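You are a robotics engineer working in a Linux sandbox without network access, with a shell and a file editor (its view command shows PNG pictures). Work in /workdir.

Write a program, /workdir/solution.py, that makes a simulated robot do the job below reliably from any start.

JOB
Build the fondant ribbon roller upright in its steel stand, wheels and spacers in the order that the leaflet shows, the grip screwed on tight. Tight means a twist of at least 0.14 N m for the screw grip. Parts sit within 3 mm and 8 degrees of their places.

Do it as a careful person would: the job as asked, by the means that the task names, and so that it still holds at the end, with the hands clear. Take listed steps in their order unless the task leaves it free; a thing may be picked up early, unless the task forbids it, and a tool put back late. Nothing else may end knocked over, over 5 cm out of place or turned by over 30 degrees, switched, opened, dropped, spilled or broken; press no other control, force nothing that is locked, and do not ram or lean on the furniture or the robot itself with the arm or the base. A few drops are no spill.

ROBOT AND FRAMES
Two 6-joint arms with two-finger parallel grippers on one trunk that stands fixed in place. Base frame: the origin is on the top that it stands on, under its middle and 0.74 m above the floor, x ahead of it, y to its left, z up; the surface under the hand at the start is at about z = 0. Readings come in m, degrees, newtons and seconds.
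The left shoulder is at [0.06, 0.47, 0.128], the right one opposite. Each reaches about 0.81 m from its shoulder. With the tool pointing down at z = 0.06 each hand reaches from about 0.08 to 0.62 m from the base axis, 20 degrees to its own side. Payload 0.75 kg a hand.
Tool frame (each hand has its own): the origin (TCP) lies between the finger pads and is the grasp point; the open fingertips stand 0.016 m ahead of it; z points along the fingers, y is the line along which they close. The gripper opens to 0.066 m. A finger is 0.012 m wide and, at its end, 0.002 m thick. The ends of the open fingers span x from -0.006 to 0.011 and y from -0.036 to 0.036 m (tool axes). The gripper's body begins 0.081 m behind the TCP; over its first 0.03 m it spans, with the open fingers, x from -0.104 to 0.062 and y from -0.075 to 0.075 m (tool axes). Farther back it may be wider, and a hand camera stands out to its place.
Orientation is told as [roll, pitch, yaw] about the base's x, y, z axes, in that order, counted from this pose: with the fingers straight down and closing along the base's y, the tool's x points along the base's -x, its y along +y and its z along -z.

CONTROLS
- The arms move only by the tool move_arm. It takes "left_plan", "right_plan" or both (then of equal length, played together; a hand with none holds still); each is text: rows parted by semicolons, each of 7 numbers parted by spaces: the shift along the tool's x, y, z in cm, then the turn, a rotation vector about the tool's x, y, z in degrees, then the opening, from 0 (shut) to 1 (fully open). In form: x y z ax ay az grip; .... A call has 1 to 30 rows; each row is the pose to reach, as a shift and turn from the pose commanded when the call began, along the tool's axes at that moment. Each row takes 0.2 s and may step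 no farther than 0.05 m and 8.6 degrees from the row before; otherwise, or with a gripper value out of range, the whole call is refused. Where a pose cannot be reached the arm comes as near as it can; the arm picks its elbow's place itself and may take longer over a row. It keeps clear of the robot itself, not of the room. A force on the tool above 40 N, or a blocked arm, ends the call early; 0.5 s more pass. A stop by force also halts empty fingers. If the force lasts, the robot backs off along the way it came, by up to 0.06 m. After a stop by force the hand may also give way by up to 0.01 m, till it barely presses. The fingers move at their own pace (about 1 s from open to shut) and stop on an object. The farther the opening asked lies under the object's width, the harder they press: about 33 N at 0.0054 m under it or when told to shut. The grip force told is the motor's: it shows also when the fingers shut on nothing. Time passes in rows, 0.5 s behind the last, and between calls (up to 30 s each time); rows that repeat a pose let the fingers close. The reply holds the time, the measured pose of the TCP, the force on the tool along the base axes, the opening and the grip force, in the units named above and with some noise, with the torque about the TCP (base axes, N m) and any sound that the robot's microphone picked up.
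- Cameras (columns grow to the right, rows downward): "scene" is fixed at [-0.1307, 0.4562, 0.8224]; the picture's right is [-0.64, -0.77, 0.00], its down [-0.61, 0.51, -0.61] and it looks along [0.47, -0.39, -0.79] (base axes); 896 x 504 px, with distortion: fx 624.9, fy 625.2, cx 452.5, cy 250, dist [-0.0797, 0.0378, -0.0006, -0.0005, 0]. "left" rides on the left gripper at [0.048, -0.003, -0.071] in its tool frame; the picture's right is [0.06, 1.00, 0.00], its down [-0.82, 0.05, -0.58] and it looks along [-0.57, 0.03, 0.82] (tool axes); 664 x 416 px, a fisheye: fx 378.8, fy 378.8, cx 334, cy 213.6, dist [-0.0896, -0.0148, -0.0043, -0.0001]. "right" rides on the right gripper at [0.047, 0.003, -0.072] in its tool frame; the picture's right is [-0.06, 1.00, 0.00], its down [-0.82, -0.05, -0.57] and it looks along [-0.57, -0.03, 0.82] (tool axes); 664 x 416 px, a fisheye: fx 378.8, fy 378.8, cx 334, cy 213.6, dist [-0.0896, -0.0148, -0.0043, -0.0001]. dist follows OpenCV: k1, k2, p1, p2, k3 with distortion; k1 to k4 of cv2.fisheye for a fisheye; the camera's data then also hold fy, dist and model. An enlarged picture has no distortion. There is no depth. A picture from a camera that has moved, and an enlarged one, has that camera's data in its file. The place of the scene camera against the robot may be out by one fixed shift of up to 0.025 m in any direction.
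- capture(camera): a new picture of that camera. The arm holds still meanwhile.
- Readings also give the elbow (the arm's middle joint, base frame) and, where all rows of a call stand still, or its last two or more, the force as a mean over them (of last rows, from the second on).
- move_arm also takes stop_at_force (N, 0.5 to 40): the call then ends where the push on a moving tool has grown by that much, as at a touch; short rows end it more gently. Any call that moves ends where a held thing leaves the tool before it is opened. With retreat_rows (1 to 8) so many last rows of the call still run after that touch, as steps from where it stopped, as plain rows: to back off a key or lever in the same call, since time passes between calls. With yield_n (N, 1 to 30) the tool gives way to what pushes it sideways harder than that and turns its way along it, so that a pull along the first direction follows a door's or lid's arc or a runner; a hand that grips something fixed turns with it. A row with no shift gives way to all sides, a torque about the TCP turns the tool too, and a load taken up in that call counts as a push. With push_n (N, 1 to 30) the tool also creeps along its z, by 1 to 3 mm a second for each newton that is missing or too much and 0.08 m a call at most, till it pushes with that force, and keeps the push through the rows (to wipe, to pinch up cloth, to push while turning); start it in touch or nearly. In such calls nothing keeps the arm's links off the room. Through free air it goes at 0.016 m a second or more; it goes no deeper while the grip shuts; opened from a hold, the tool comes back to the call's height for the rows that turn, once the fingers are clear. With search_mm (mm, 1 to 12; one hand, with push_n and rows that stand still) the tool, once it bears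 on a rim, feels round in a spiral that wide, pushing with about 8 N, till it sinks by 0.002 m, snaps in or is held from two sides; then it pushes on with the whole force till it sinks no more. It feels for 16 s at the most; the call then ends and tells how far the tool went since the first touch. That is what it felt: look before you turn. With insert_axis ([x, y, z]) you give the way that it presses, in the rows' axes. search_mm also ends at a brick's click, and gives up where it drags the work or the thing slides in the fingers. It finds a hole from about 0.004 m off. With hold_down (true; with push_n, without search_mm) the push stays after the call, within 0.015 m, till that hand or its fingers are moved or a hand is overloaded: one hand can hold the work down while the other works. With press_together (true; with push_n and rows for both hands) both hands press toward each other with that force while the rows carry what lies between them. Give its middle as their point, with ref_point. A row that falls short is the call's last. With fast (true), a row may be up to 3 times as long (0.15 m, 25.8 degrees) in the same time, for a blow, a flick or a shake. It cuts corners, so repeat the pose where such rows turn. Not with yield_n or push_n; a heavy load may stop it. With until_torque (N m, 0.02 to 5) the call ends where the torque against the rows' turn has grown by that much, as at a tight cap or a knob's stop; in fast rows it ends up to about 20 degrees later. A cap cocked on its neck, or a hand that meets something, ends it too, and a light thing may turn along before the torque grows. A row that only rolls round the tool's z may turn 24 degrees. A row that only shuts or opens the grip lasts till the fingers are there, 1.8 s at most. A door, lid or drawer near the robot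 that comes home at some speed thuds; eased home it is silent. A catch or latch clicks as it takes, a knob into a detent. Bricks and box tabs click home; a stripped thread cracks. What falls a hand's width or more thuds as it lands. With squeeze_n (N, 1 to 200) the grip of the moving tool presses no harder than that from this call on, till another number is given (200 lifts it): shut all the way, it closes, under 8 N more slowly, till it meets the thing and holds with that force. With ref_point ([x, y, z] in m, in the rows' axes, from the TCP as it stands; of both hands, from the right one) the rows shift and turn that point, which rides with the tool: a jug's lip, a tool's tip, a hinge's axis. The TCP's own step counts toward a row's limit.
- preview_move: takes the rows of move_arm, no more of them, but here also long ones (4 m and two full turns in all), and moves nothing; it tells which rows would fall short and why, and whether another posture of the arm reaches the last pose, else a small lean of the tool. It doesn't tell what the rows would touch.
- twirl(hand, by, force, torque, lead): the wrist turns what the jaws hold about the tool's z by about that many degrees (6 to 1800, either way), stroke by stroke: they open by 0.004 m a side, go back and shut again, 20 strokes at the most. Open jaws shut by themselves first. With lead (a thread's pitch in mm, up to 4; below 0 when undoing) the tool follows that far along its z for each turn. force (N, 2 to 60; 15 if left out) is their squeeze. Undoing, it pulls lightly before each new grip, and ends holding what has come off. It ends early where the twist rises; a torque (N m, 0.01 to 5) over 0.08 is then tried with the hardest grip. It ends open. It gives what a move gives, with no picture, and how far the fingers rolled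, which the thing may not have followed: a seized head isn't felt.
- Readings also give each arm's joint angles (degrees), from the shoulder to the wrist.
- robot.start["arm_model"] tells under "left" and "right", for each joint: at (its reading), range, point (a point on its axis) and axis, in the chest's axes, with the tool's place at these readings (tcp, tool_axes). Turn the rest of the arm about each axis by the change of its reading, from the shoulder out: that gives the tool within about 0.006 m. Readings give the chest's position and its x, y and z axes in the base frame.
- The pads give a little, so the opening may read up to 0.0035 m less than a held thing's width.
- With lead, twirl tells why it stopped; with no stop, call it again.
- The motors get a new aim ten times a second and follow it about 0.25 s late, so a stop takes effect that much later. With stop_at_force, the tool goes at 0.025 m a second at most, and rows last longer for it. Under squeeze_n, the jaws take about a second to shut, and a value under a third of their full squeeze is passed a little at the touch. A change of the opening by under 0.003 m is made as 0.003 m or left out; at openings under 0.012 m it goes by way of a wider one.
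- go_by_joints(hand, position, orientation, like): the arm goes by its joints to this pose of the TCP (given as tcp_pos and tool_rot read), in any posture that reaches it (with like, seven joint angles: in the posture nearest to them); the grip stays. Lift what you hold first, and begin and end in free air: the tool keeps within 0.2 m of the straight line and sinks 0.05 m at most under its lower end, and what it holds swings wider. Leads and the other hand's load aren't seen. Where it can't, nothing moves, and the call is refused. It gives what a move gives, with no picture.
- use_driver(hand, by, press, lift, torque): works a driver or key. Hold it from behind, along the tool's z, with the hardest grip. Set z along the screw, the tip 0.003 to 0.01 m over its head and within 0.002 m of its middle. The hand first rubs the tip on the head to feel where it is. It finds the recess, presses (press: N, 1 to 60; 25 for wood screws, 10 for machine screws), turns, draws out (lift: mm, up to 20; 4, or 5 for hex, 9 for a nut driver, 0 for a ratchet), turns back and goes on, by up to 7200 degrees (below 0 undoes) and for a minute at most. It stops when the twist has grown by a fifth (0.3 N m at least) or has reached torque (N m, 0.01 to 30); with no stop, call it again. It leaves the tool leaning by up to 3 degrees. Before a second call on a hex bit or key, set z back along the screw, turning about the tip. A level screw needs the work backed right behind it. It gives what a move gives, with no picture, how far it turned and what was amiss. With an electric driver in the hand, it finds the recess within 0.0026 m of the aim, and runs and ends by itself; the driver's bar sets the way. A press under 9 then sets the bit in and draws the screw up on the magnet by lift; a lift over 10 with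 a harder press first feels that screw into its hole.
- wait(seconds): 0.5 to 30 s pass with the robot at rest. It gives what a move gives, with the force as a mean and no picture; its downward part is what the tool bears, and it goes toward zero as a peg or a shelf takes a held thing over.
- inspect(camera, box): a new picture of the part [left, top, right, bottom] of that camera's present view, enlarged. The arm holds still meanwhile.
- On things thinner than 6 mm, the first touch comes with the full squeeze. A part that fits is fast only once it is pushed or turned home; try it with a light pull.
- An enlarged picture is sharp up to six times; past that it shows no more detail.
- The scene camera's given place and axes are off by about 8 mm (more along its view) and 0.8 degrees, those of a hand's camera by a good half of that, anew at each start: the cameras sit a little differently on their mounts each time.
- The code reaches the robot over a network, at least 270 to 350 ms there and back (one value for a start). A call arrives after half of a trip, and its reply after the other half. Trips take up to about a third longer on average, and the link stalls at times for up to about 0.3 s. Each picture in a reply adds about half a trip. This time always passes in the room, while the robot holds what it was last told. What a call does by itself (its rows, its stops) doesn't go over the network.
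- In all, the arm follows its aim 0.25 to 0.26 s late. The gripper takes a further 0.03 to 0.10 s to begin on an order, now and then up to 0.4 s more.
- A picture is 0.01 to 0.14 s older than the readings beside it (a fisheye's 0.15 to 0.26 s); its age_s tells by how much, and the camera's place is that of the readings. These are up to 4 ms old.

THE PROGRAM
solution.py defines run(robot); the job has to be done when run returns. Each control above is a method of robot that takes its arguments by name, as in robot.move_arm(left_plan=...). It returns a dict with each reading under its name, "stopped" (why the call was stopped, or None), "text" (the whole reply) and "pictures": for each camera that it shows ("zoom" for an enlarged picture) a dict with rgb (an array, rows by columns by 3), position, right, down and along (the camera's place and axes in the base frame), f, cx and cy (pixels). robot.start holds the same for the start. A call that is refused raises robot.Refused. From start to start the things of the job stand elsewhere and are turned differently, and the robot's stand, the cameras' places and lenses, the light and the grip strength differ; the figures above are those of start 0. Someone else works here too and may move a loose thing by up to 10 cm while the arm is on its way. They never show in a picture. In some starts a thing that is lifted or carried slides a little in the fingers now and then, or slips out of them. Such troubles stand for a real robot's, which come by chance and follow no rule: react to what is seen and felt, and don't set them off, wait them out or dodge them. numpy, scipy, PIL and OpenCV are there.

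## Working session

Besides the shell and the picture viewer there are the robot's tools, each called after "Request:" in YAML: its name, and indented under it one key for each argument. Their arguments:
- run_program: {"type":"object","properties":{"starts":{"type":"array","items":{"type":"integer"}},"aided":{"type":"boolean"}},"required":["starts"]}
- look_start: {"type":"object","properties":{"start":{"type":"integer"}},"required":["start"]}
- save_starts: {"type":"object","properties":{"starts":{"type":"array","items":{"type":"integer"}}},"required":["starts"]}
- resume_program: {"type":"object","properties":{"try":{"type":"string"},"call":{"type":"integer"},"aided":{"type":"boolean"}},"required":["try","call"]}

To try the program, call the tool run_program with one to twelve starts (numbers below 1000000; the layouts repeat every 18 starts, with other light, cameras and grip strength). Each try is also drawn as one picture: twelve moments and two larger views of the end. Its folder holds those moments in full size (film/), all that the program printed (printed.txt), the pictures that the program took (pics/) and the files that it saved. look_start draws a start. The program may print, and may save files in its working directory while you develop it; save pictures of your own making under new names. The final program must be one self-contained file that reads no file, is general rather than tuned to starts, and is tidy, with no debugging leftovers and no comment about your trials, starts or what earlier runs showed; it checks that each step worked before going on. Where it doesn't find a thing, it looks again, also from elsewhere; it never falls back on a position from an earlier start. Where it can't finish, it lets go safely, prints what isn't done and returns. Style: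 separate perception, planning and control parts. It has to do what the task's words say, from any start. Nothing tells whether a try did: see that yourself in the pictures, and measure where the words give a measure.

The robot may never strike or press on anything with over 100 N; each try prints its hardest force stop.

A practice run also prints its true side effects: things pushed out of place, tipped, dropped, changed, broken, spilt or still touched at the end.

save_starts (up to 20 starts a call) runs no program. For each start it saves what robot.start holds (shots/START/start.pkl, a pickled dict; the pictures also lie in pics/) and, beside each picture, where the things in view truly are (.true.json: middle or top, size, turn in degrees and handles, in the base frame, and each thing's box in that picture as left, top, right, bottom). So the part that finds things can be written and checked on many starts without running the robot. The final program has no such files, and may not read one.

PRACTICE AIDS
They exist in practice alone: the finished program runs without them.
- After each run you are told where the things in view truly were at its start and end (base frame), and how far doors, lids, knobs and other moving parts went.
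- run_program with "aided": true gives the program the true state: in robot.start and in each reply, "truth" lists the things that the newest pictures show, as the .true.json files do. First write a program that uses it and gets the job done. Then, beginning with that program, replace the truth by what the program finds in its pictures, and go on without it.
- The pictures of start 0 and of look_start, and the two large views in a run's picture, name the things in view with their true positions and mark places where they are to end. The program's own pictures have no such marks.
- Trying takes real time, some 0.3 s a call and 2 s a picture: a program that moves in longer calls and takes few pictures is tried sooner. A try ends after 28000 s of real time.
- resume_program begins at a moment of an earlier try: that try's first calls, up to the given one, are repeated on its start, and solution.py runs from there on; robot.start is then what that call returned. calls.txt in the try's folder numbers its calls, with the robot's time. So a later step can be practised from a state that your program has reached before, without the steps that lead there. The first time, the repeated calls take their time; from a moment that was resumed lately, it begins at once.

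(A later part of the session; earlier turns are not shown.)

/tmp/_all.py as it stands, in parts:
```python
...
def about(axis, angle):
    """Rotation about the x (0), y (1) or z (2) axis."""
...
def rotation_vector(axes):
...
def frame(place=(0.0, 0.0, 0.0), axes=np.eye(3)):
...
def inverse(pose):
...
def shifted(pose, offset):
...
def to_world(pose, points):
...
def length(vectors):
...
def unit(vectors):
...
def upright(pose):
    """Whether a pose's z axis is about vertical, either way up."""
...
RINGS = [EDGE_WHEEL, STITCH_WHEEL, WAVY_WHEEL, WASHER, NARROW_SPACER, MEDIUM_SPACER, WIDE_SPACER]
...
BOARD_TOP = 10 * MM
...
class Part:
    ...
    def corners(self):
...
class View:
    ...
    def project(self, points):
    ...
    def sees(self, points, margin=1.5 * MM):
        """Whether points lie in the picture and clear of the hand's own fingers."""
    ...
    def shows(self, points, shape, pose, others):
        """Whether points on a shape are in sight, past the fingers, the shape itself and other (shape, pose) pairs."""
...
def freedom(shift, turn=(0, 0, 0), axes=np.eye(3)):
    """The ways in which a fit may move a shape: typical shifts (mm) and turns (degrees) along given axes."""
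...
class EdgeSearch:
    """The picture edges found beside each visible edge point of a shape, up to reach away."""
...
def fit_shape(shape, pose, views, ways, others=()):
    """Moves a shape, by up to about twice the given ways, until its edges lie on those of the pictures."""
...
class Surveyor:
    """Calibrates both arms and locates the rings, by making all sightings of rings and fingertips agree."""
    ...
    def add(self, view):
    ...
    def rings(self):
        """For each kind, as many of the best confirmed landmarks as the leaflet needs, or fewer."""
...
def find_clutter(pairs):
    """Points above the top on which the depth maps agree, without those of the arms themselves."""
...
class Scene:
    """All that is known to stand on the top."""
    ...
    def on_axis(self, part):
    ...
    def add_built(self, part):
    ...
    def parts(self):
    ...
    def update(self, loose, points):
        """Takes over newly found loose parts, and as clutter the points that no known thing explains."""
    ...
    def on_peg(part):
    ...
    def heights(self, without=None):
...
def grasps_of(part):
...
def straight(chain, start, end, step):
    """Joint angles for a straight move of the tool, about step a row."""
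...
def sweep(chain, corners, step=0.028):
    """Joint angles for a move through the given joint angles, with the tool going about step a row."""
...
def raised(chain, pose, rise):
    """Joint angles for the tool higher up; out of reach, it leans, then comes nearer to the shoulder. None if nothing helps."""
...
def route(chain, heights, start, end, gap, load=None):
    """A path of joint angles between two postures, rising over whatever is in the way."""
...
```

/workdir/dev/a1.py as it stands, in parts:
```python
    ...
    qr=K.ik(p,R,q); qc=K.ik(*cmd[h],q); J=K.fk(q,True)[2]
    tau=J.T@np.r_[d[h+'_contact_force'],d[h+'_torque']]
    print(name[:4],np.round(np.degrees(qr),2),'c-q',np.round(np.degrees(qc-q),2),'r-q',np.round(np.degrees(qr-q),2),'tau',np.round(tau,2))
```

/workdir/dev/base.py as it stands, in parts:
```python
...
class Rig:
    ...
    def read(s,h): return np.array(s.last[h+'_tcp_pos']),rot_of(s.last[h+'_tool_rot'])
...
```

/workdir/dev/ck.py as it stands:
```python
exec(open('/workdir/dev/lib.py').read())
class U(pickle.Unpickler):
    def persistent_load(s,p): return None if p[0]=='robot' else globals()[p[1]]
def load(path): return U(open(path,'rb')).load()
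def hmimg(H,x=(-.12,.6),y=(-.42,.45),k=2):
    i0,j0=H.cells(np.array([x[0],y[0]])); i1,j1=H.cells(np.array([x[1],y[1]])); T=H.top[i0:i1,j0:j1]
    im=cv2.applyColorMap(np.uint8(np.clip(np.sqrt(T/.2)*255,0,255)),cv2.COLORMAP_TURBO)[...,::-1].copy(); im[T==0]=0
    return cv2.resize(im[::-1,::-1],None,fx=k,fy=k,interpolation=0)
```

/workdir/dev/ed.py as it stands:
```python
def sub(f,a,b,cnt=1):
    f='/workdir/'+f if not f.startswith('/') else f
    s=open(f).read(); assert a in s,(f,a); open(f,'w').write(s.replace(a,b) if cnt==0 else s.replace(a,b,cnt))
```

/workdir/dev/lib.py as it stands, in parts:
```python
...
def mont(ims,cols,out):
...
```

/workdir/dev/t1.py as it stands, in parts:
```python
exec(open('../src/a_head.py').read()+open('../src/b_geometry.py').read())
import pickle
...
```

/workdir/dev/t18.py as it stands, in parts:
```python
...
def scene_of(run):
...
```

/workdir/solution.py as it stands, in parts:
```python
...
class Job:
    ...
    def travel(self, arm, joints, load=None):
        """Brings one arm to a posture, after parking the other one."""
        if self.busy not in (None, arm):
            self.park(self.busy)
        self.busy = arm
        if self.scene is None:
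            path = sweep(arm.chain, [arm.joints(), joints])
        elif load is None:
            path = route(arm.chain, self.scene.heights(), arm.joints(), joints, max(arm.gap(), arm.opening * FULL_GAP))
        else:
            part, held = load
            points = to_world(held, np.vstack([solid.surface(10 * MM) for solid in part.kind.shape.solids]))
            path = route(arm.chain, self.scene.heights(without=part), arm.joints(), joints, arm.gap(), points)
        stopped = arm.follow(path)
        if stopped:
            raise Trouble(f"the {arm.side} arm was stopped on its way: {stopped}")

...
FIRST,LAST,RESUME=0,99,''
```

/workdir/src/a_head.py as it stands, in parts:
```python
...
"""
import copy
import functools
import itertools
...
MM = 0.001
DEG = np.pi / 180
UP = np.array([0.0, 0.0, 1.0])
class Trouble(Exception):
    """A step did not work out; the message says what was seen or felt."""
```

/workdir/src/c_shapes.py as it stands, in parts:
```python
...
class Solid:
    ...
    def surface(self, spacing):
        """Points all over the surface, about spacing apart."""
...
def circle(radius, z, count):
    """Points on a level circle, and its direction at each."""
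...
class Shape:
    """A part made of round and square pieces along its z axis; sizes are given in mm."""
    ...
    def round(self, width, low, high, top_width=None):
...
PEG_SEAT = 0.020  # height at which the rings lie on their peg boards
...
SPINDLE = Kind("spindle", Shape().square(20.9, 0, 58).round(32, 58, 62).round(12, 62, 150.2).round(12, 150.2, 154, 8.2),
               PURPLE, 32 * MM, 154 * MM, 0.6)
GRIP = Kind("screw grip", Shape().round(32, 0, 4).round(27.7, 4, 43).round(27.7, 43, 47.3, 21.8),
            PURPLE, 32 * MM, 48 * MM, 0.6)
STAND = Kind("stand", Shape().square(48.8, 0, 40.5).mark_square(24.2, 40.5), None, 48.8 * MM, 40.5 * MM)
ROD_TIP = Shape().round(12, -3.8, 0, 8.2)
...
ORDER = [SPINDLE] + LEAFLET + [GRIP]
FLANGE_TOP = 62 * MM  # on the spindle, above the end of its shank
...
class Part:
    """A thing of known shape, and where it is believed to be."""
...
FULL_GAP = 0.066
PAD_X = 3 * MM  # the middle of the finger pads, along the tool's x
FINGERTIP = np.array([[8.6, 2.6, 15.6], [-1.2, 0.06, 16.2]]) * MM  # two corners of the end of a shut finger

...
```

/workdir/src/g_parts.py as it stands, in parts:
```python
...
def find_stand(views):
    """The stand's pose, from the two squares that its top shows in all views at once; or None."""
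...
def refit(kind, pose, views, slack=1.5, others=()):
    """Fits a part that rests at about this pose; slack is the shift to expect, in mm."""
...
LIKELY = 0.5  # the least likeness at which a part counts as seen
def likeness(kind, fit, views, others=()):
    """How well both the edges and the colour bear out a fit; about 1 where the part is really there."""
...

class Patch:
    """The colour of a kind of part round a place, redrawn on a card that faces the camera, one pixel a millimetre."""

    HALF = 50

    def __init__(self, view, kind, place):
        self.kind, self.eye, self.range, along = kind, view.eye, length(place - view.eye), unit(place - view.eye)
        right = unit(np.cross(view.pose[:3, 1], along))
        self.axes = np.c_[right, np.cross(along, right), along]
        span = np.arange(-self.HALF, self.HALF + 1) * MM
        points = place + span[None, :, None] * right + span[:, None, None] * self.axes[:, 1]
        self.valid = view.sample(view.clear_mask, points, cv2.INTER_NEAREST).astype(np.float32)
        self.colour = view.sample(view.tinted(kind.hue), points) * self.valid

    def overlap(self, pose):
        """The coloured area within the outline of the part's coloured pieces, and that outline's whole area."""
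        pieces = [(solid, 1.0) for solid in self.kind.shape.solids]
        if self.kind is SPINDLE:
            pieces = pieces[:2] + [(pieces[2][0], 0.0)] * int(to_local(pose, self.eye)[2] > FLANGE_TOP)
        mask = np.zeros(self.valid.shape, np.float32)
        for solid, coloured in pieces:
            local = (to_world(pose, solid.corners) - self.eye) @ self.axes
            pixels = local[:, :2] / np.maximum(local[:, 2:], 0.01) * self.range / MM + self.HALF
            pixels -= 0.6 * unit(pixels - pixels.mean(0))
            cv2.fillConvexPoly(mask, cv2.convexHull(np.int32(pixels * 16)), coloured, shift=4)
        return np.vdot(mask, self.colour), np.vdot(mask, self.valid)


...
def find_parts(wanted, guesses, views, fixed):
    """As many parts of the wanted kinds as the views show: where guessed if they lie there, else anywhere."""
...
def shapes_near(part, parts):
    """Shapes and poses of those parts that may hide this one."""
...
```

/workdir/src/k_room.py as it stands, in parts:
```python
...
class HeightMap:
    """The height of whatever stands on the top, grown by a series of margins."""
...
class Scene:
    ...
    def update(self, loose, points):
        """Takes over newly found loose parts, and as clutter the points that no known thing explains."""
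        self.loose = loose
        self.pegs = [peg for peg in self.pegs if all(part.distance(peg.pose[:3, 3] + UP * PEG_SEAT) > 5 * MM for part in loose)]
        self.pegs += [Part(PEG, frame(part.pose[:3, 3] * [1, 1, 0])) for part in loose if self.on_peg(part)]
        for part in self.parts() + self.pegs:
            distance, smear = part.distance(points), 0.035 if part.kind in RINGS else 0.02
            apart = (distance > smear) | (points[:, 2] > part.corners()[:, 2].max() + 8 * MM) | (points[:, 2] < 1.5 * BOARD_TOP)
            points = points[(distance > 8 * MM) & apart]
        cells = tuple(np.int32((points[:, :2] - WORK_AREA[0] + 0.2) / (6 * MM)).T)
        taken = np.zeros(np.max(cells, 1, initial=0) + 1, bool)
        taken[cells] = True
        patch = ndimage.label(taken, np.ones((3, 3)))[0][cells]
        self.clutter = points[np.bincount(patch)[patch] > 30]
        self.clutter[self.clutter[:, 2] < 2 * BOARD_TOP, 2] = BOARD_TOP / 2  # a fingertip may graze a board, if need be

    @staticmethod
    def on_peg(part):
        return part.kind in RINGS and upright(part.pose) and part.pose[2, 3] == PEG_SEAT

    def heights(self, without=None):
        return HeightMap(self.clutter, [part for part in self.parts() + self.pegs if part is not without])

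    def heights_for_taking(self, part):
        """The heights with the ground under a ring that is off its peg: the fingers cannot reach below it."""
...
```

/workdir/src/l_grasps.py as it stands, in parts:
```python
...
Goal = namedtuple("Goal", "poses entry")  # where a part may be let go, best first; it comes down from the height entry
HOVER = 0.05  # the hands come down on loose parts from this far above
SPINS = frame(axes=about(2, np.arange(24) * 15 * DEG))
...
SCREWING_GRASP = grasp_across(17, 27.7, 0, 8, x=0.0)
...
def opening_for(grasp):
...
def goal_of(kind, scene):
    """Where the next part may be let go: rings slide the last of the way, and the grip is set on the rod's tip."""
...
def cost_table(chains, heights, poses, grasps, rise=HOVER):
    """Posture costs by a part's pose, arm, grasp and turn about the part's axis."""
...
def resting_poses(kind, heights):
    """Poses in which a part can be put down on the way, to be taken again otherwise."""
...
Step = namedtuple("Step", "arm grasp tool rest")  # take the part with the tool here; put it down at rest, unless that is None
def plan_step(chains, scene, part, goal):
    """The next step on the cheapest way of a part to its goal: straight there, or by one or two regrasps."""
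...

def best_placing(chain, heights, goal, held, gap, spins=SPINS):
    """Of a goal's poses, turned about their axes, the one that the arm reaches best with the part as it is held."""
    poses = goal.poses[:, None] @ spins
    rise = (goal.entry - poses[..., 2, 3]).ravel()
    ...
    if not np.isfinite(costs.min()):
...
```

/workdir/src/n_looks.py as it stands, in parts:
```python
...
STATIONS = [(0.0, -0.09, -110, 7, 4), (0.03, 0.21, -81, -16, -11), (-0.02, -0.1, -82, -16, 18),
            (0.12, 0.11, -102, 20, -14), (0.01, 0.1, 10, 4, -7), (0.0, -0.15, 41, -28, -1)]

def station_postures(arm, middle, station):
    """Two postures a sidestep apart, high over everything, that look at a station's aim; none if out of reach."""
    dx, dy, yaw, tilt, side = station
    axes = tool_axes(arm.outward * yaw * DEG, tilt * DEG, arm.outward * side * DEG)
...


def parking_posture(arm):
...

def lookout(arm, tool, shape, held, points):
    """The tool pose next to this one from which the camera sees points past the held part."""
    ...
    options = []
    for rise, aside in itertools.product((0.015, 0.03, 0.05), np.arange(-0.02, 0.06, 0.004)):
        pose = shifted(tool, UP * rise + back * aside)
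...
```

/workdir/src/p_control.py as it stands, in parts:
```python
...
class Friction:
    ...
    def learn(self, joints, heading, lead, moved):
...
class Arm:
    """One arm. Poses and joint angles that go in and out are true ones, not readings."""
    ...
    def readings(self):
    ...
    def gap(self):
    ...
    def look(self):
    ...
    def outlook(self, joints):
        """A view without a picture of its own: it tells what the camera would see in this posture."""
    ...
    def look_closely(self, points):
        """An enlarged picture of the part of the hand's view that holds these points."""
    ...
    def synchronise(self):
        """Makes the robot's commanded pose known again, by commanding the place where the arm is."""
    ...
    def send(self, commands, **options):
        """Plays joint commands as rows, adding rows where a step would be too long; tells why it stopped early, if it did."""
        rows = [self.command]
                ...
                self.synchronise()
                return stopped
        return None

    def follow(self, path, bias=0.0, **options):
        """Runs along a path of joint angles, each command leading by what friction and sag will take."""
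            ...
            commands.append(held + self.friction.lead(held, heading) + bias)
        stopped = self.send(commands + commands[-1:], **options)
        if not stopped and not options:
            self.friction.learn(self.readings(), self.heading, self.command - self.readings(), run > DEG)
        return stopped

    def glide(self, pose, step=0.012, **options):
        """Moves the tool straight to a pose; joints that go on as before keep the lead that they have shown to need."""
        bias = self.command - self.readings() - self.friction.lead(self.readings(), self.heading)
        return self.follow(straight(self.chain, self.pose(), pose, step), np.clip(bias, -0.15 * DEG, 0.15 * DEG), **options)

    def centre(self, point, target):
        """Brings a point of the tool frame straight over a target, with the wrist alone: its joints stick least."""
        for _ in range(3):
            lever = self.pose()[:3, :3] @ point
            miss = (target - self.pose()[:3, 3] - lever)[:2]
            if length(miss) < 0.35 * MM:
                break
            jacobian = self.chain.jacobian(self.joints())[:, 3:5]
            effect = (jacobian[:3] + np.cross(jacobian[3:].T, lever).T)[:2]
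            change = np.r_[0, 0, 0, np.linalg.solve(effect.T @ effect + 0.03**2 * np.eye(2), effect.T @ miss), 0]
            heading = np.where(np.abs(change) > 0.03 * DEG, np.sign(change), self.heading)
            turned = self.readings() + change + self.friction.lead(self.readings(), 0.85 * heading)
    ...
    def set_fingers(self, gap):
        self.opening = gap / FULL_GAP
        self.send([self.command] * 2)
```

```bash
cd /workdir; python - <<'EOF'
exec(open('/workdir/dev/ed.py').read())
sub('src/a_head.py','import copy\n','import contextlib\nimport copy\n')
sub('src/a_head.py','''seen or felt."""
''','''seen or felt."""


class Stopped(Trouble):
    """The robot ended a move early."""
''')
sub('src/c_shapes.py','''FINGERTIP = np''','''PINCH = np.array([PAD_X, 0, 8 * MM])  # where the pads press on a part
FINGERTIP = np''')
f='src/p_control.py'
sub(f,'''adding rows where a step would be too long; tells why it stopped early, if it did."""''','''adding rows where a step would be too long."""''')
sub(f,'''                return stopped
        return None
''','''                raise Stopped(f"the {self.side} arm stopped: {stopped}")
''')
sub(f,'''        stopped = self.send(commands + commands[-1:], **options)
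        if not stopped and not options:
            self.friction.learn(self.readings(), self.heading, self.command - self.readings(), run > DEG)
        return stopped
''','''        self.send(commands + commands[-1:], **options)
        if not options:
            self.friction.learn(self.readings(), self.heading, self.command - self.readings(), run > DEG)
''')
sub(f,'''        return self.follow(straight(self.chain, self.pose(), pose, step), np.clip(bias, -0.15 * DEG, 0.15 * DEG), **options)
''','''        self.follow(straight(self.chain, self.pose(), pose, step), np.clip(bias, -0.15 * DEG, 0.15 * DEG), **options)

    def rise(self, height, step=0.012):
        joints = raised(self.chain, self.pose(), height)
        if joints is None:
            raise Trouble(f"the {self.side} hand cannot rise from where it is")
        self.glide(self.chain.pose(joints), step)

    def sink(self, depth):
        """Lowers the tool slowly, and no farther than until it meets something."""
        with contextlib.suppress(Stopped):
            self.glide(shifted(self.pose(), -UP * depth), 0.004, stop_at_force=15)
''')
sub(f,'if length(miss) < 0.35 * MM:','if length(miss) < 0.7 * MM:')
sub(f,'''        self.send([self.command] * 2)
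''','''        self.send([self.command] * 2)

    def twirl(self, **options):
        """Turns what the fingers hold, stroke by stroke; tells why the robot stopped, if it did. The fingers end open."""
        self.reply = self.robot.twirl(hand=self.side, **options)
        self.opening = min(self.gap() / FULL_GAP, 1.0)
        return self.reply["stopped"]


class Hold:
    """A part in a hand."""

    def __init__(self, arm, part, grasp):
        self.arm, self.part, self.grasp = arm, part, grasp
        self.held = inverse(arm.pose()) @ part.pose  # the part's pose in the tool frame
        self.setbacks = 0

    def firm(self):
        return self.arm.opening == 0 and abs(self.arm.gap() - self.grasp.width) < 6 * MM

    def pose(self):
        return self.arm.pose() @ self.held

    def tool_for(self, pose):
        return pose @ inverse(self.held)

    def load(self):
        return to_world(self.held, np.vstack([solid.surface(10 * MM) for solid in self.part.kind.shape.solids]))

    def check(self, view=None, others=()):
        """Makes sure that the part is still between the fingers, and sees how it sits there now."""
        kind = self.part.kind
        if not self.firm():
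            raise Trouble(f"the fingers do not hold the {kind.name}")
        view = view or self.arm.look()
        fit = fit_in_hand(kind, self.held, view, others)
        trace("hand", view, kind, fit, view.tool @ self.held, others)
        if likeness(kind, fit, [view], others) < LIKELY:
            raise Trouble(f"the {kind.name} cannot be made out between the fingers")
        self.held = inverse(view.tool) @ fit.pose

    def bring_over(self, pose, others):
        """Brings the part to a pose from just above it, where it is checked once more."""
        self.arm.glide(shifted(self.tool_for(pose), UP * 6 * MM), 0.008)
        self.check(others=others)
        self.arm.glide(self.tool_for(pose), 0.004)
        self.arm.centre(self.held[:3, 3], pose[:3, 3])
        trace("over", miss=(self.pose()[:3, 3] - pose[:3, 3]) / MM, turn=rotation_vector((self.pose() @ inverse(pose))[:3, :3]) / DEG)
''')
f='src/g_parts.py'
sub(f,'''class Patch:''','''def fit_in_hand(kind, held, view, others):
    """Fits a held part, which may have slid along the pads or turned about the line between them."""
    def fit_from(x=0.0, z=0.0, turn=0.0):
        pose = view.tool @ frame(PINCH + [x * MM, 0, z * MM], about(1, turn * DEG)) @ frame(-PINCH) @ held
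        ways = freedom((2, 0.5, 1.5), (1.5, 4, 0), view.tool[:3, :3])
        ways[:, :3] += np.cross(ways[:, 3:], pose[:3, 3] - to_world(view.tool, PINCH))
        if kind is SPINDLE:
            ways = np.vstack([ways, freedom((0, 0, 0), (0, 0, 7), pose[:3, :3])])
        return fit_shape(kind.shape, pose, [view], ways, others)

    def merit(fit):
        return likeness(kind, fit, [view], others) * min(fit.count / max(0.8 * near.count, 1), 1)

    near = fit_from()
    if merit(near) > 0.85:
        return near
    far = max((fit_from(*slide) for slide in itertools.product((-6, 0, 6), (-5, 0, 5, 10), (-14, 0, 14))), key=merit)
    return far if merit(far) > merit(near) + 0.1 else near


class Patch:''')
sub('src/l_grasps.py','''def best_placing(''','''def plan_regrip(chains, scene, grip):
    """The step that takes hold of the screw grip where it sits on the rod."""
    costs = cost_table(chains, scene.heights(without=grip), [grip.pose], [SCREWING_GRASP], 5 * MM)[0, :, 0]
    if not np.isfinite(costs.min()):
        raise Trouble("no hand reaches the screw grip on the rod")
    arm, spin = np.unravel_index(costs.argmin(), costs.shape)
    return Step(arm, SCREWING_GRASP, grip.pose @ SPINS[spin] @ SCREWING_GRASP.pose, None)


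def best_placing(''')
f='src/n_looks.py'
sub(f,'''

def station_postures''','''
# Where to look as well, a row at a time, while something is missing: aims on the top, and the tool's yaw.
FURTHER_LOOKS = [[(x, y, yaw) for y in ys for x in (0.42, 0.2, 0.0)] for yaw in (-45, 30) for ys in ((0.3, 0.1), (-0.1, -0.3))]


def station_postures''')
s=open('/workdir/'+f).read()
s=s[:s.index('def lookout')]+'''def lookout(hold, pose, points):
    """The posture, with the held part next to this pose, from which the camera sees points past that part."""
    arm, tool = hold.arm, hold.tool_for(pose)
    back = -unit(tool[:3, 0] * [1, 1, 0])
    options = []
    for rise, aside in itertools.product((0.007, 0.015, 0.03, 0.05), np.arange(-0.02, 0.06, 0.004)):
        joints = raised(arm.chain, shifted(tool, back * aside), rise)
        if joints is not None:
            view = arm.outlook(joints)
            seen = view.shows(points, Shape(), pose, [(hold.part.kind.shape, view.tool @ hold.held)])
            options.append((seen.mean() - 3 * np.hypot(rise, aside) - 0.1 * (rise < 0.01), joints))
    if not options:
        raise Trouble(f"the {arm.side} arm cannot bring the {hold.part.kind.name} to its place")
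    return max(options, key=lambda option: option[0])[1]


'''
s=s.replace('(0.007, 0.015, 0.03, 0.05)','(0.015, 0.03, 0.05)').replace(' - 0.1 * (rise < 0.01)','')
open('/workdir/'+f,'w').write(s)
EOF
cat > src/s_job.py <<'EOF'
# ----------------------------------------------------------------------------
# The job
# ----------------------------------------------------------------------------

ATTEMPTS = 7  # for each part
THREAD_PITCH = 2.0  # mm
TIGHT = 0.2  # N m; the job asks for at least 0.14


class Job:
    def __init__(self, robot):
        self.arms = [Arm(robot, side) for side in ("left", "right")]
        self.chains = [arm.chain for arm in self.arms]
        self.middle = np.array([0.28, 0.0, PEG_SEAT])  # of the work
        self.scene = self.busy = self.hold = None

    # Getting about

    def travel(self, arm, joints):
        """Brings one arm to a posture, after parking the other one."""
        if self.busy not in (None, arm):
            self.park(self.busy)
        self.busy = arm
        if self.scene is None:
            path = sweep(arm.chain, [arm.joints(), joints])
        elif self.hold is None:
            path = route(arm.chain, self.scene.heights(), arm.joints(), joints, max(arm.gap(), arm.opening * FULL_GAP))
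        else:
            path = route(arm.chain, self.scene.heights(without=self.hold.part), arm.joints(), joints, arm.gap(), self.hold.load())
        arm.follow(path)
        if length((arm.pose() - arm.chain.pose(joints))[:3, 3]) > 0.025:
            raise Trouble(f"the {arm.side} hand did not get where it was sent")

    def park(self, arm):
        self.travel(arm, parking_posture(arm))
        self.busy = None

    # Looking round

    def visit(self, arm, aim, station):
        """Two views from a station, a sidestep apart; none if it is out of reach."""
        views = []
        for joints in station_postures(arm, aim, station):
            self.travel(arm, joints)
            views.append(arm.look())
        return views

    def survey(self):
        """The first look round, which also calibrates the arms."""
        surveyor, views = Surveyor([arm.calibration for arm in self.arms]), []
        left, right = self.arms
        for arm in self.arms:
            self.park(arm)
        for stops in ([(left, STATIONS[0]), (right, STATIONS[0])], *([(arm, each) for each in STATIONS[1:]] for arm in (right, left))):
            for arm, station in stops:
                for view in self.visit(arm, self.middle, station):
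                    views.append(view)
                    surveyor.add(view)
            known = [mark.place for mark in surveyor.landmarks if len(mark.seen) > 1]
            if len(known) > 4:
                self.middle = (np.min(known, 0) + np.max(known, 0)) / 2
        self.map_out(views, [Part(mark.kind, frame(mark.place)) for mark in surveyor.rings()])

    def look_again(self):
        """Finds anew where everything loose is, and whether the next part has got to its place after all."""
        scene, views = self.scene, []
        for arm in sorted(self.arms, key=lambda arm: arm is not self.busy):
            for station in STATIONS:
                views += self.visit(arm, self.middle, station)
        kind, seat = ORDER[len(scene.built)], scene.seat()
        rises = np.arange(0, scene.tip()[2] - seat[2, 3], 3 * MM) if kind is GRIP else [0]
        self.map_out(views, [Part(kind, shifted(seat, UP * rise)) for rise in rises] + scene.loose)
        for part in scene.loose:
            if part.kind is kind and kind is not GRIP and np.allclose(part.pose[2], seat[2]) and scene.on_axis(part):
                scene.add_built(part)

    def map_out(self, views, guesses):
        """Makes the scene from the views; while something is missing, it looks from further places too."""
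        scene, loose = self.scene, []
        for further in [[]] + FURTHER_LOOKS:
            for x, y, yaw in further:
                views += self.visit(self.arms[y < 0], np.array([x, y, PEG_SEAT]), (0, 0, yaw, -15, 0))
            if scene is None:
                stand = find_stand(views)
                if stand is None:
                    continue
                scene = Scene(stand)
            wanted = ORDER[len(scene.built):]
            loose = find_parts(wanted, loose + guesses, views, [scene.stand] + scene.built)
            if len(loose) == len(wanted):
                break
        if scene is None:
            raise Trouble("the stand was not found")
        scene.update(loose, find_clutter(list(zip(views[::2], views[1::2]))))
        self.scene = scene
        trace("map", parts=len(loose), views=len(views), odd=[(p.kind.name, p.pose[:3, 3] / MM, p.pose[:3, 2]) for p in loose if not scene.on_peg(p)])

    # Taking and putting down

    def grasp(self, part, step):
        """Looks at a part from above, then shuts the fingers on it as the step says."""
        arm, kind = self.arms[step.arm], part.kind
        arm.opening = opening_for(step.grasp) / FULL_GAP
        self.travel(arm, raised(arm.chain, step.tool, HOVER))
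        view, others = arm.look(), shapes_near(part, self.scene.parts())
        fit = refit(kind, part.pose, [view], 2.5, others)
        trace("take", view, kind, fit, part.pose, others, arm=arm.side, tilt=np.arccos(-step.tool[2, 2]) / DEG, rest=step.rest is not None)
        if likeness(kind, fit, [view], others) < LIKELY:
            raise Trouble(f"the {kind.name} is not where it was")
        if upright(part.pose):
            tool = shifted(step.tool, fit.pose[:3, 3] - part.pose[:3, 3])
        else:
            tool = fit.pose @ inverse(part.pose) @ step.tool
        part.pose, pinch = fit.pose, to_world(tool, PINCH)
        arm.glide(arm.chain.pose(raised(arm.chain, tool, 0.015)))
        arm.centre(PINCH, pinch)
        arm.glide(frame(pinch, tool[:3, :3] if step.grasp is SCREWING_GRASP else arm.pose()[:3, :3]) @ frame(-PINCH), 0.005)
        arm.centre(PINCH, pinch)
        miss = to_world(arm.pose(), PINCH) - pinch
        arm.set_fingers(0.0)
        trace("shut", miss=miss / MM, gap=arm.gap())
        self.hold = Hold(arm, part, step.grasp)
        if not self.hold.firm():
            raise Trouble(f"the fingers did not get the {kind.name}")

    def let_go(self, rise):
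        hold, self.hold = self.hold, None
        hold.arm.set_fingers(opening_for(hold.grasp))
        hold.arm.rise(rise)

    def placing(self, goal, spins=SPINS):
        hold = self.hold
        return best_placing(hold.arm.chain, self.scene.heights(without=hold.part), goal, hold.held, opening_for(hold.grasp), spins)

    def put_down(self, goal, blind=False):
        hold, arm = self.hold, self.hold.arm
        pose = self.placing(goal)
        self.travel(arm, raised(arm.chain, hold.tool_for(pose), HOVER))
        if not blind:
            hold.check()
        arm.glide(shifted(hold.tool_for(pose), UP * 0.012))
        arm.glide(shifted(hold.tool_for(pose), -UP * MM), 0.003)
        hold.part.pose = shifted(pose, (hold.pose() - pose)[:3, 3] * [1, 1, 0])
        trace("down", miss=(hold.pose() - pose)[:3, 3] / MM)
        self.let_go(HOVER)

    def set_aside(self):
        """Puts the held part on a free spot of the top, any way that it will rest."""
        rests = resting_poses(self.hold.part.kind, self.scene.heights(without=self.hold.part))
        poses = [shifted(rest, UP * gap * MM) for gap in (0, 4, 8) for rest in rests]
        self.put_down(Goal(np.reshape(poses, (-1, 4, 4)), HOVER + 0.02), blind=True)

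    def fetch(self, kind, goal):
        """Gets a part of this kind into a hand that can bring it to the goal, regrasping it where need be."""
        for _ in range(5):
            part = next((part for part in self.scene.loose if part.kind is kind), None)
            if part is None:
                raise Trouble(f"no loose {kind.name} was found")
            step = plan_step(self.chains, self.scene, part, goal)
            self.grasp(part, step)
            self.hold.arm.rise(HOVER, 0.008)
            if step.rest is None:
                return
            self.put_down(Goal(step.rest[None], step.rest[2, 3] + HOVER))
        raise Trouble(f"the {kind.name} could not be taken the right way")

    # Building

    def into_stand(self, goal):
        """Lowers the held spindle's shank into the stand's socket."""
        hold, arm, stand = self.hold, self.hold.arm, self.scene.stand
        pose = self.placing(goal, SPINS[::6])
        over = frame(np.r_[pose[:2, 3], STAND.height + 6 * MM], pose[:3, :3])
        rim = to_world(stand.pose, circle(0.03, STAND.height, 12)[0])
        self.travel(arm, lookout(hold, over, rim))
        hold.check()
        view = arm.look_closely(np.vstack([rim, to_world(hold.pose(), circle(0.018, FLANGE_TOP, 8)[0])]))
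        hold.check(view)
        fit = fit_shape(STAND.shape, stand.pose, [view], freedom((1.5, 1.5, 0), (0, 0, 1)), [(SPINDLE.shape, hold.pose())])
        trace("stand", view, STAND, fit, stand.pose)
        hold.bring_over(fit.pose @ inverse(stand.pose) @ over, ())
        arm.sink(hold.pose()[2, 3] - pose[2, 3])
        hold.check(others=[(STAND.shape, stand.pose)])
        trace("in", miss=(hold.pose() - pose)[:3, 3] / MM, stopped=arm.reply["stopped"])
        if hold.pose()[2, 3] > STAND.height - 0.012:
            raise Trouble("the spindle did not go into the socket")

    def over_rod(self, goal):
        """Brings the held part's hole to just over the rod's tip; returns the pose at which to let go."""
        hold, arm, tip = self.hold, self.hold.arm, self.scene.tip()
        axes = self.placing(goal)[:3, :3]
        self.travel(arm, lookout(hold, frame(tip + UP * 5 * MM, axes), tip + circle(9 * MM, -2 * MM, 12)[0]))
        view = arm.look()
        hold.check(view)
        pose = self.placing(Goal(frame(goal.poses[:, :3, 3], axes), goal.entry), SPINS[:1])
        fit = fit_shape(ROD_TIP, frame(tip), [view], freedom((2, 2, 0)), [(hold.part.kind.shape, view.tool @ hold.held)])
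        trace("tip", view, ROD_TIP, fit, frame(tip))
        hold.bring_over(frame(fit.pose[:3, 3] + UP * 5 * MM, axes), ())
        return pose

    def onto_rod(self, goal):
        """Lowers the held ring along the rod."""
        hold, scene = self.hold, self.scene
        pose = self.over_rod(goal)
        hold.arm.sink(hold.pose()[2, 3] - pose[2, 3])
        hold.check(others=[(SPINDLE.shape, scene.axis)])
        offset = hold.pose()[:3, 3] - scene.tip()
        trace("in", miss=(hold.pose() - pose)[:3, 3] / MM, drop=(pose - scene.seat())[2, 3] / MM, stopped=hold.arm.reply["stopped"])
        if offset[2] > -4 * MM or length(offset[:2]) > 7 * MM:
            raise Trouble(f"the {hold.part.kind.name} did not go onto the rod")

    def mount(self, kind):
        """Brings the spindle or a ring to its place, and sees that it lies there."""
        scene, goal = self.scene, goal_of(kind, self.scene)
        if self.hold is None:
            self.fetch(kind, goal)
        arm, part = self.hold.arm, self.hold.part
        (self.into_stand if kind is SPINDLE else self.onto_rod)(goal)
        part.pose = scene.seat()
        self.let_go(scene.tip()[2] + 0.045 - arm.pose()[2, 3])
        view, others = arm.look(), [(other.kind.shape, other.pose) for other in scene.built[:1] or [scene.stand]]
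        fit = fit_shape(kind.shape, part.pose, [view], freedom((1.5, 1.5, 1.5)), others)
        trace("built", view, kind, fit, part.pose, others)
        if likeness(kind, fit, [view], others) < LIKELY:
            raise Trouble(f"the {kind.name} is not seen in its place")
        scene.add_built(part)

    def screw_on_grip(self):
        scene, goal = self.scene, goal_of(GRIP, self.scene)
        started = [part for part in scene.loose if scene.on_axis(part)]
        if self.hold is None and started:
            self.grasp(started[0], plan_regrip(self.chains, scene, started[0]))
        else:
            if self.hold is None:
                self.fetch(GRIP, goal)
            pose = self.over_rod(goal)
            checkpoint(self, "over")
            self.hold.arm.glide(shifted(self.hold.arm.pose(), UP * ((pose - self.hold.pose())[2, 3] - 2 * MM)), 0.002)
            trace("in", miss=(self.hold.pose() - pose)[:3, 3] / MM, force=self.hold.arm.reply[self.hold.arm.side + "_contact_force"])
        hold, arm, grip = self.hold, self.hold.arm, self.hold.part
        grip.pose, stopped = shifted(scene.seat(), UP * (hold.pose() - scene.seat())[2, 3]), None
        for _ in range(9):
            stopped = arm.twirl(by=1800, lead=THREAD_PITCH, torque=TIGHT)
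            trace("twirl", stopped=stopped, tail=arm.reply["text"].split("chest axes")[-1][55:], z=(hold.pose() - scene.seat())[:3, 3] / MM)
            if stopped:
                break
        checkpoint(self, "twirled")
        arm.synchronise()
        self.let_go(HOVER)
        view = arm.look()
        fit = fit_shape(GRIP.shape, scene.seat(), [view], freedom((1.5, 1.5, 3)))
        trace("built", view, GRIP, fit, scene.seat())
        if not stopped or likeness(GRIP, fit, [view]) < LIKELY or (fit.pose - scene.seat())[2, 3] > 4 * MM:
            raise Trouble("the screw grip is not down tight")
        scene.add_built(grip)

    # Setbacks

    def get_clear(self):
        """Lifts the working hand away from the work, with the part if it still holds that."""
        arm = self.busy
        if arm is not None:
            if not (self.hold and self.hold.firm()):
                self.hold = None
                arm.set_fingers(max(arm.gap() + 8 * MM, 0.04) if arm.gap() < 0.058 else FULL_GAP)
            arm.rise(max(0.21 - arm.pose()[2, 3], 0.02), 0.008)

    def recover(self):
        """After a setback: a part in the hand gets a second try, then a new grasp; else everything is looked at again."""
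        self.get_clear()
        if self.hold:
            self.hold.setbacks += 1
            if self.hold.setbacks < 3:
                return
            self.set_aside()
        for arm in self.arms:
            arm.opening = 1.0
        self.look_again()

    def reach_stage(self, count):
        """Works, with several attempts, until the scene is known and the first count parts are in their places."""
        for attempt in range(ATTEMPTS):
            try:
                if self.scene is None:
                    self.survey()
                elif attempt:
                    self.recover()
                if len(self.scene.built) < count:
                    kind = ORDER[count - 1]
                    self.screw_on_grip() if kind is GRIP else self.mount(kind)
                return
            except Trouble as trouble:
                print(f"Step {count}: {trouble}.")
                trace("trouble", job=self)
        raise Trouble(f"the {ORDER[count - 1].name} could not be put in its place")

    def withdraw(self):
        """Puts down whatever is still held, and takes the hands away."""
        if self.hold:
            self.get_clear()
        if self.hold:
            self.set_aside()
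        if self.busy:
            self.park(self.busy)


EOF
cat > dev/harness.py <<'EOF'
import pickle as _pk, time as _tm, os as _os, traceback as _tb
np.set_printoptions(linewidth=200,suppress=True,precision=1)
_R=None; _N=[0]; _OUT=[]
def _say(s): _OUT.append(s); open('trace.txt','a').write(s+'\n')
class _P(_pk.Pickler):
    def persistent_id(s,o):
        if isinstance(o,Logged): return ('robot',)
        if isinstance(o,type) and globals().get(o.__name__) is o and o.__module__==Job.__module__: return ('g',o.__name__)
        if isinstance(o,(Kind,Grasp)): return next((('g',k) for k,v in globals().items() if v is o),None)
class _U(_pk.Unpickler):
    def persistent_load(s,p): return _R if p[0]=='robot' else globals()[p[1]]
def checkpoint(job,tag,extra={}):
    for a in job.arms: a.reply={k:v for k,v in a.reply.items() if k!='pictures'}
    n=_R.base+_R.calls(); _P(open(f'ck_{n}_{tag}.pkl','wb')).dump((job,extra,n,_R.st)); _say(f'== {tag} call {n} t={_R.t:.0f}')
def trace(tag,view=None,kind=None,fit=None,before=None,others=(),**kw):
    s=''
    if tag=='trouble':
        import sys; _say(f'!! {sys.exc_info()[1]} @{[f.name for f in _tb.extract_tb(sys.exc_info()[2])][1:]}'); return checkpoint(kw['job'],'trouble')
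    if tag=='rate':
        if not .3<kw['score']<.75: return
        kw['kind']=kind; del kw['quiet']
    if view is not None:
        shape=getattr(kind,'shape',kind); lk=likeness(kind,fit,[view],others) if kind in ORDER else fit.support
        _N[0]+=1; d=fit.pose@inverse(before)
        s=f'#{_N[0]} c{_R.base+_R.calls()} {getattr(kind,"name","")[:6]} lk {lk:.2f} sup {fit.support:.2f}/{fit.count} moved {(fit.pose[:3,3]-before[:3,3])/MM} {rotation_vector(d[:3,:3])/DEG}'
        P=view.project(EdgeSearch(shape,fit.pose,[view],.002,others).points); P=P if len(P) else view.project(fit.pose[:3,3])[None]
        c=(P.min(0)+P.max(0))/2; r=max((P.max(0)-P.min(0)).max()*.75,45); k=150/r
        im=cv2.warpAffine(view.rgb,np.array([[k,0,150-k*c[0]],[0,k,150-k*c[1]]]),(300,300),flags=cv2.INTER_CUBIC)
        for u,v in (P-c)*k+150: cv2.circle(im,(int(round(u)),int(round(v))),1,(255,0,0),-1)
        cv2.putText(im,f'{_N[0]} {tag} {lk:.2f}',(3,14),0,.5,(0,160,0),2); cv2.imwrite(f'tr_{_N[0]:03d}.jpg',im[...,::-1])
        _R.note(tag,n=_N[0],kind=getattr(kind,'name',''),pose=fit.pose,before=before,tool=view.tool,cam=view.pose,support=fit.support,lk=lk,count=fit.count)
    _say(f' {tag} {s} '+' '.join(f'{k}={round(v,4) if isinstance(v,float) else v}' for k,v in kw.items()).replace('array',''))
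class Logged:
    def __init__(s,r): s._r=r; s.start=r.start; s.Refused=r.Refused; s.st=s.strip(r.start); s.log=[('start',{},s.st)]; s.t=0; s.base=0
    def strip(s,r):
        d={k:v for k,v in r.items() if k!='pictures'}
        d['pictures']={c:{k:v for k,v in p.items() if k!='rgb'} for c,p in r.get('pictures',{}).items()}
        return d
    def calls(s): return sum(e[0] not in('note','start') for e in s.log)
    def note(s,tag,**kw): s.log.append(('note',dict(tag=tag,**kw),{'pictures':{}}))
    def save(s): _pk.dump(s.log,open('log.pkl','wb'))
    def __getattr__(s,name):
        def f(**kw):
            t=_tm.time(); r=getattr(s._r,name)(**kw); d=s.strip(r); d['real']=_tm.time()-t; s.t=d.get('t',s.t); s.log.append((name,kw,d))
            if d.get('stopped'): _say(f'   stop c{s.base+s.calls()} {name}: {d["stopped"]}')
            snd=[l for l in d.get('text','').split('\n') if 'sound' in l or 'heard' in l]
            if snd: _say(f'   c{s.base+s.calls()} {snd}')
            if s.t>TLIMIT: raise KeyboardInterrupt
            return r
        return f
TLIMIT=1900
def restore(path):
    job,extra,n,st=_U(open(path,'rb')).load(); _R.base=n; _R.st=st; _R.log[0]=('start',{},st); return job,extra
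def run(robot):
    global _R
    cv2.setNumThreads(1); _R=Logged(robot)
    try: dev_run(_R)
    except BaseException: print(_tb.format_exc()[-500:]); _say(_tb.format_exc())
    finally: _R.save(); print('cpu',round(_tm.process_time()),'t',_R.t)
def dev_run(robot):
    job=restore(RESUME)[0] if RESUME else Job(robot)
    for k in range(FIRST,min(LAST,len(ORDER))+1):
        job.reach_stage(k); checkpoint(job,str(k))
    job.withdraw(); print('DONE')
EOF
cat /tmp/o0.txt /tmp/o1.txt
```

```text
007_start27 13 [0.3  0.12] L0°[7,28]|L0°[7,28]|L0°[4,28]|L0°[4,28]|L0°[7,28]|L0°[4,28]|L0°[7,28]|L0°[7,20]|L0°[7,28]|L10°[4,28]|L0°[4,28]|L0°[7,28]|L35°[4,20]→(0.12,0.12,up) L0°[4,28] 50s
008_start19 13 [0.34 0.07] L0°[4,28]|L0°[7,28]|L0°[4,28]|L30°[4,28]|L0°[7,28]|L10°[4,28]|L0°[7,28]|R20°[7,28]|L20°[4,28]|R20°[7,28]|L0°[4,28]|R20°[7,28]|L17°[4,28]→(0.18,0.08,lie) L36°[4,28]→(0.16,-0.04,up) L0°[4,28] 56s
008_start22 13 [0.35 0.12] L0°[4,28]|L0°[7,28]|L0°[4,28]|L0°[7,28]|L0°[7,28]|L0°[7,28]|L0°[7,28]|L0°[7,28]|L0°[7,20]|L10°[4,28]|L0°[4,28]|L0°[7,28]|no hand has room to move the screw grip 43s
008_start18 13 [0.3  0.07] L0°[7,28]|L0°[7,28]|L0°[4,28]|R20°[4,28]|L0°[7,28]|L0°[4,28]|L0°[7,28]|R20°[7,28]|L0°[4,28]|R20°[7,28]|L0°[4,28]|L10°[7,20]|R17°[4,10]→(0.08,-0.16,lie) R51°[4,20]→(0.40,0.06,up) L0°[4,14] 58s
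008_start21 13 [0.34 0.07] L0°[7,28]|L0°[7,28]|L0°[4,28]|L10°[7,28]|L0°[7,28]|L0°[7,28]|L0°[7,28]|L10°[7,28]|L0°[4,28]|L20°[7,28]|L0°[4,28]|L0°[4,28]|R22°[2,20]→(0.16,0.10,lie) L51°[4,20]→(0.14,0.20,up) L0°[4,28] 58s
008_start23 13 [0.35 0.07] L0°[7,28]|L0°[4,28]|L0°[4,28]|L20°[4,28]|L0°[7,28]|L0°[7,28]|L0°[7,28]|L20°[7,28]|L0°[4,28]|L20°[4,28]|L0°[7,28]|L0°[7,28]|L27°[0,20]→(0.20,0.06,up) L0°[4,28] 45s
```

```bash
cd /workdir; export OMP_NUM_THREADS=1 OPENBLAS_NUM_THREADS=1; python - <<'EOF'
exec(open('/workdir/dev/ed.py').read())
sub('src/s_job.py','max(arm.gap() + 8 * MM, 0.04) if arm.gap() < 0.058 else FULL_GAP','np.clip(arm.gap() + 0.016, 0.04, FULL_GAP)')
EOF
cat > dev/t22.py <<'EOF'
exec(open('/workdir/dev/t18.py').read().split("if __name__")[0]); exec(open('/workdir/dev/ck.py').read().split('\n',1)[1])
ims=[]; np.set_printoptions(precision=1)
for run in sys.argv[1:]:
    R,S=scene_of(run); part=next(p for p in S.loose if p.kind is GRIP); g=to_world(part.pose,UP*.024); ch=[c.chain for c in R.cal.values()]
    vs=sorted(R.views,key=lambda v:length(v.project(g)-[330,150])+1e3*(not v.sees(g[None])[0]))[:1]
    for v in vs: ims.append(v.rgb)
    for k in ORDER[:-1]: S.add_built(next(p for p in S.loose if p.kind is k))
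    ims.append(hmimg(S.heights(),(g[0]-.1,g[0]+.1),(g[1]-.15,g[1]+.15),4))
    G=grasps_of(part); tk=cost_table(ch,S.heights(),[part.pose],G)[0].min(2); print(part.pose[:3,2],part.pose[:3,3]*1000,tk)
mont(ims,2,'/tmp/m.png')
EOF
python dev/t22.py 008_start22; cat /tmp/o0.txt /tmp/o1.txt | grep -v -e start27 -e start1[89] -e start2[123]
```

```text
[-1.  -0.  -0.1] [528.   55.7  16.4] [[inf inf inf inf inf inf inf inf inf inf inf inf inf inf inf inf inf inf inf inf inf inf inf inf inf inf inf inf inf inf inf inf inf inf inf inf inf inf inf inf inf inf inf inf inf inf inf inf inf inf inf inf inf inf
  inf inf]
 [inf inf inf inf inf inf inf inf inf inf inf inf inf inf inf inf inf inf inf inf inf inf inf inf inf inf inf inf inf inf inf inf inf inf inf inf inf inf inf inf inf inf inf inf inf inf inf inf inf inf inf inf inf inf
  inf inf]]
008_start24 13 [0.29 0.12] R42°[2,20]|L0°[4,28]|L0°[4,28]|L0°[7,20]|L0°[7,28]|L0°[4,28]|L0°[7,28]|L0°[7,28]|L0°[4,28]|L10°[4,28]|L0°[4,28]|L10°[4,20]|L16°[4,14]→(0.14,0.06,lie) L51°[4,20]→(0.06,0.24,up) L0°[4,28] 67s
008_start26 13 [0.3  0.02] L35°[2,28]|L30°[7,28]|L0°[2,28]|R10°[7,28]|L0°[7,28]|R10°[7,28]|L0°[7,28]|R10°[7,28]|L0°[7,28]|R10°[4,28]|L0°[4,28]|L10°[7,28]|R3°[4,28]→(0.08,-0.24,lie) R43°[4,20]→(0.12,0.02,up) L0°[4,14] 50s
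```

View /tmp/m.png

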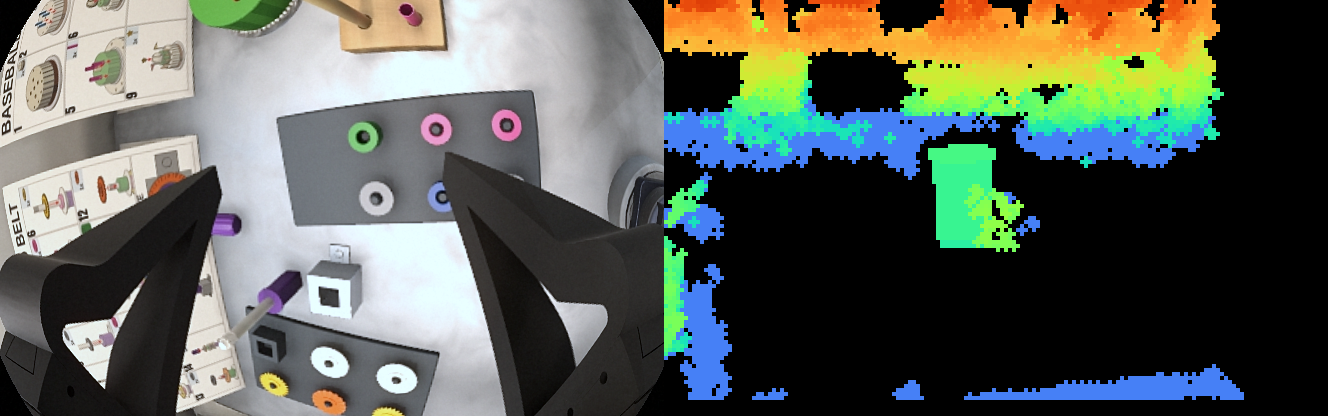

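```bash
cd /workdir; export OMP_NUM_THREADS=1 OPENBLAS_NUM_THREADS=1; python - <<'EOF'
exec(open('/workdir/dev/ed.py').read())
s=open('/workdir/src/k_room.py').read()
a=s.index('        for part in self.parts() + self.pegs:\n            distance, smear'); b=s.index('    @staticmethod')
s=s[:a]+'''        for part in self.parts() + self.pegs:
            distance, smear = part.distance(points), 0.035 if part.kind in RINGS else 0.02
            apart = (distance > smear) | (points[:, 2] > part.corners()[:, 2].max() + 8 * MM) | (points[:, 2] < 1.5 * BOARD_TOP)
            points = points[(distance > 8 * MM) & apart]
        low = points[:, 2] < 2 * BOARD_TOP
        points[low, 2] = BOARD_TOP / 2  # a fingertip may graze a board, if there is no better way
        self.clutter = np.vstack([self.without_specks(points[low], 0), self.without_specks(points[~low], 0.025)])

    def without_specks(self, points, smear):
        """Leaves out patches that are small, or that are only the smear which stereo draws round a known part."""
        cells = tuple(np.int32((points[:, :2] - HeightMap.CORNERS[0]) / (6 * MM)).T)
        taken = np.zeros(np.max(cells, 1, initial=0) + 1, bool)
        taken[cells] = True
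        patch = ndimage.label(taken, np.ones((3, 3)))[0][cells]
        apart = np.all([part.distance(points) > smear for part in self.parts()], 0)
        return points[np.bincount(patch, apart)[patch] > 25]

'''+s[b:]
open('/workdir/src/k_room.py','w').write(s)
EOF
cat > dev/t19.py <<'EOF'
exec(open('/workdir/dev/t18.py').read().split("if __name__")[0]); exec(open('/workdir/dev/ck.py').read().split('\n',1)[1])
mont([hmimg(scene_of(r)[1].heights(),k=1) for r in sys.argv[1:]],3,'/tmp/m.png')
EOF
python dev/t19.py 008_start22 008_start18 008_start19 008_start21 008_start23 008_start24; cat /tmp/o0.txt /tmp/o1.txt | grep -v -e start27 -e start1[89] -e start2[12346]
```

```text
(no output)
```

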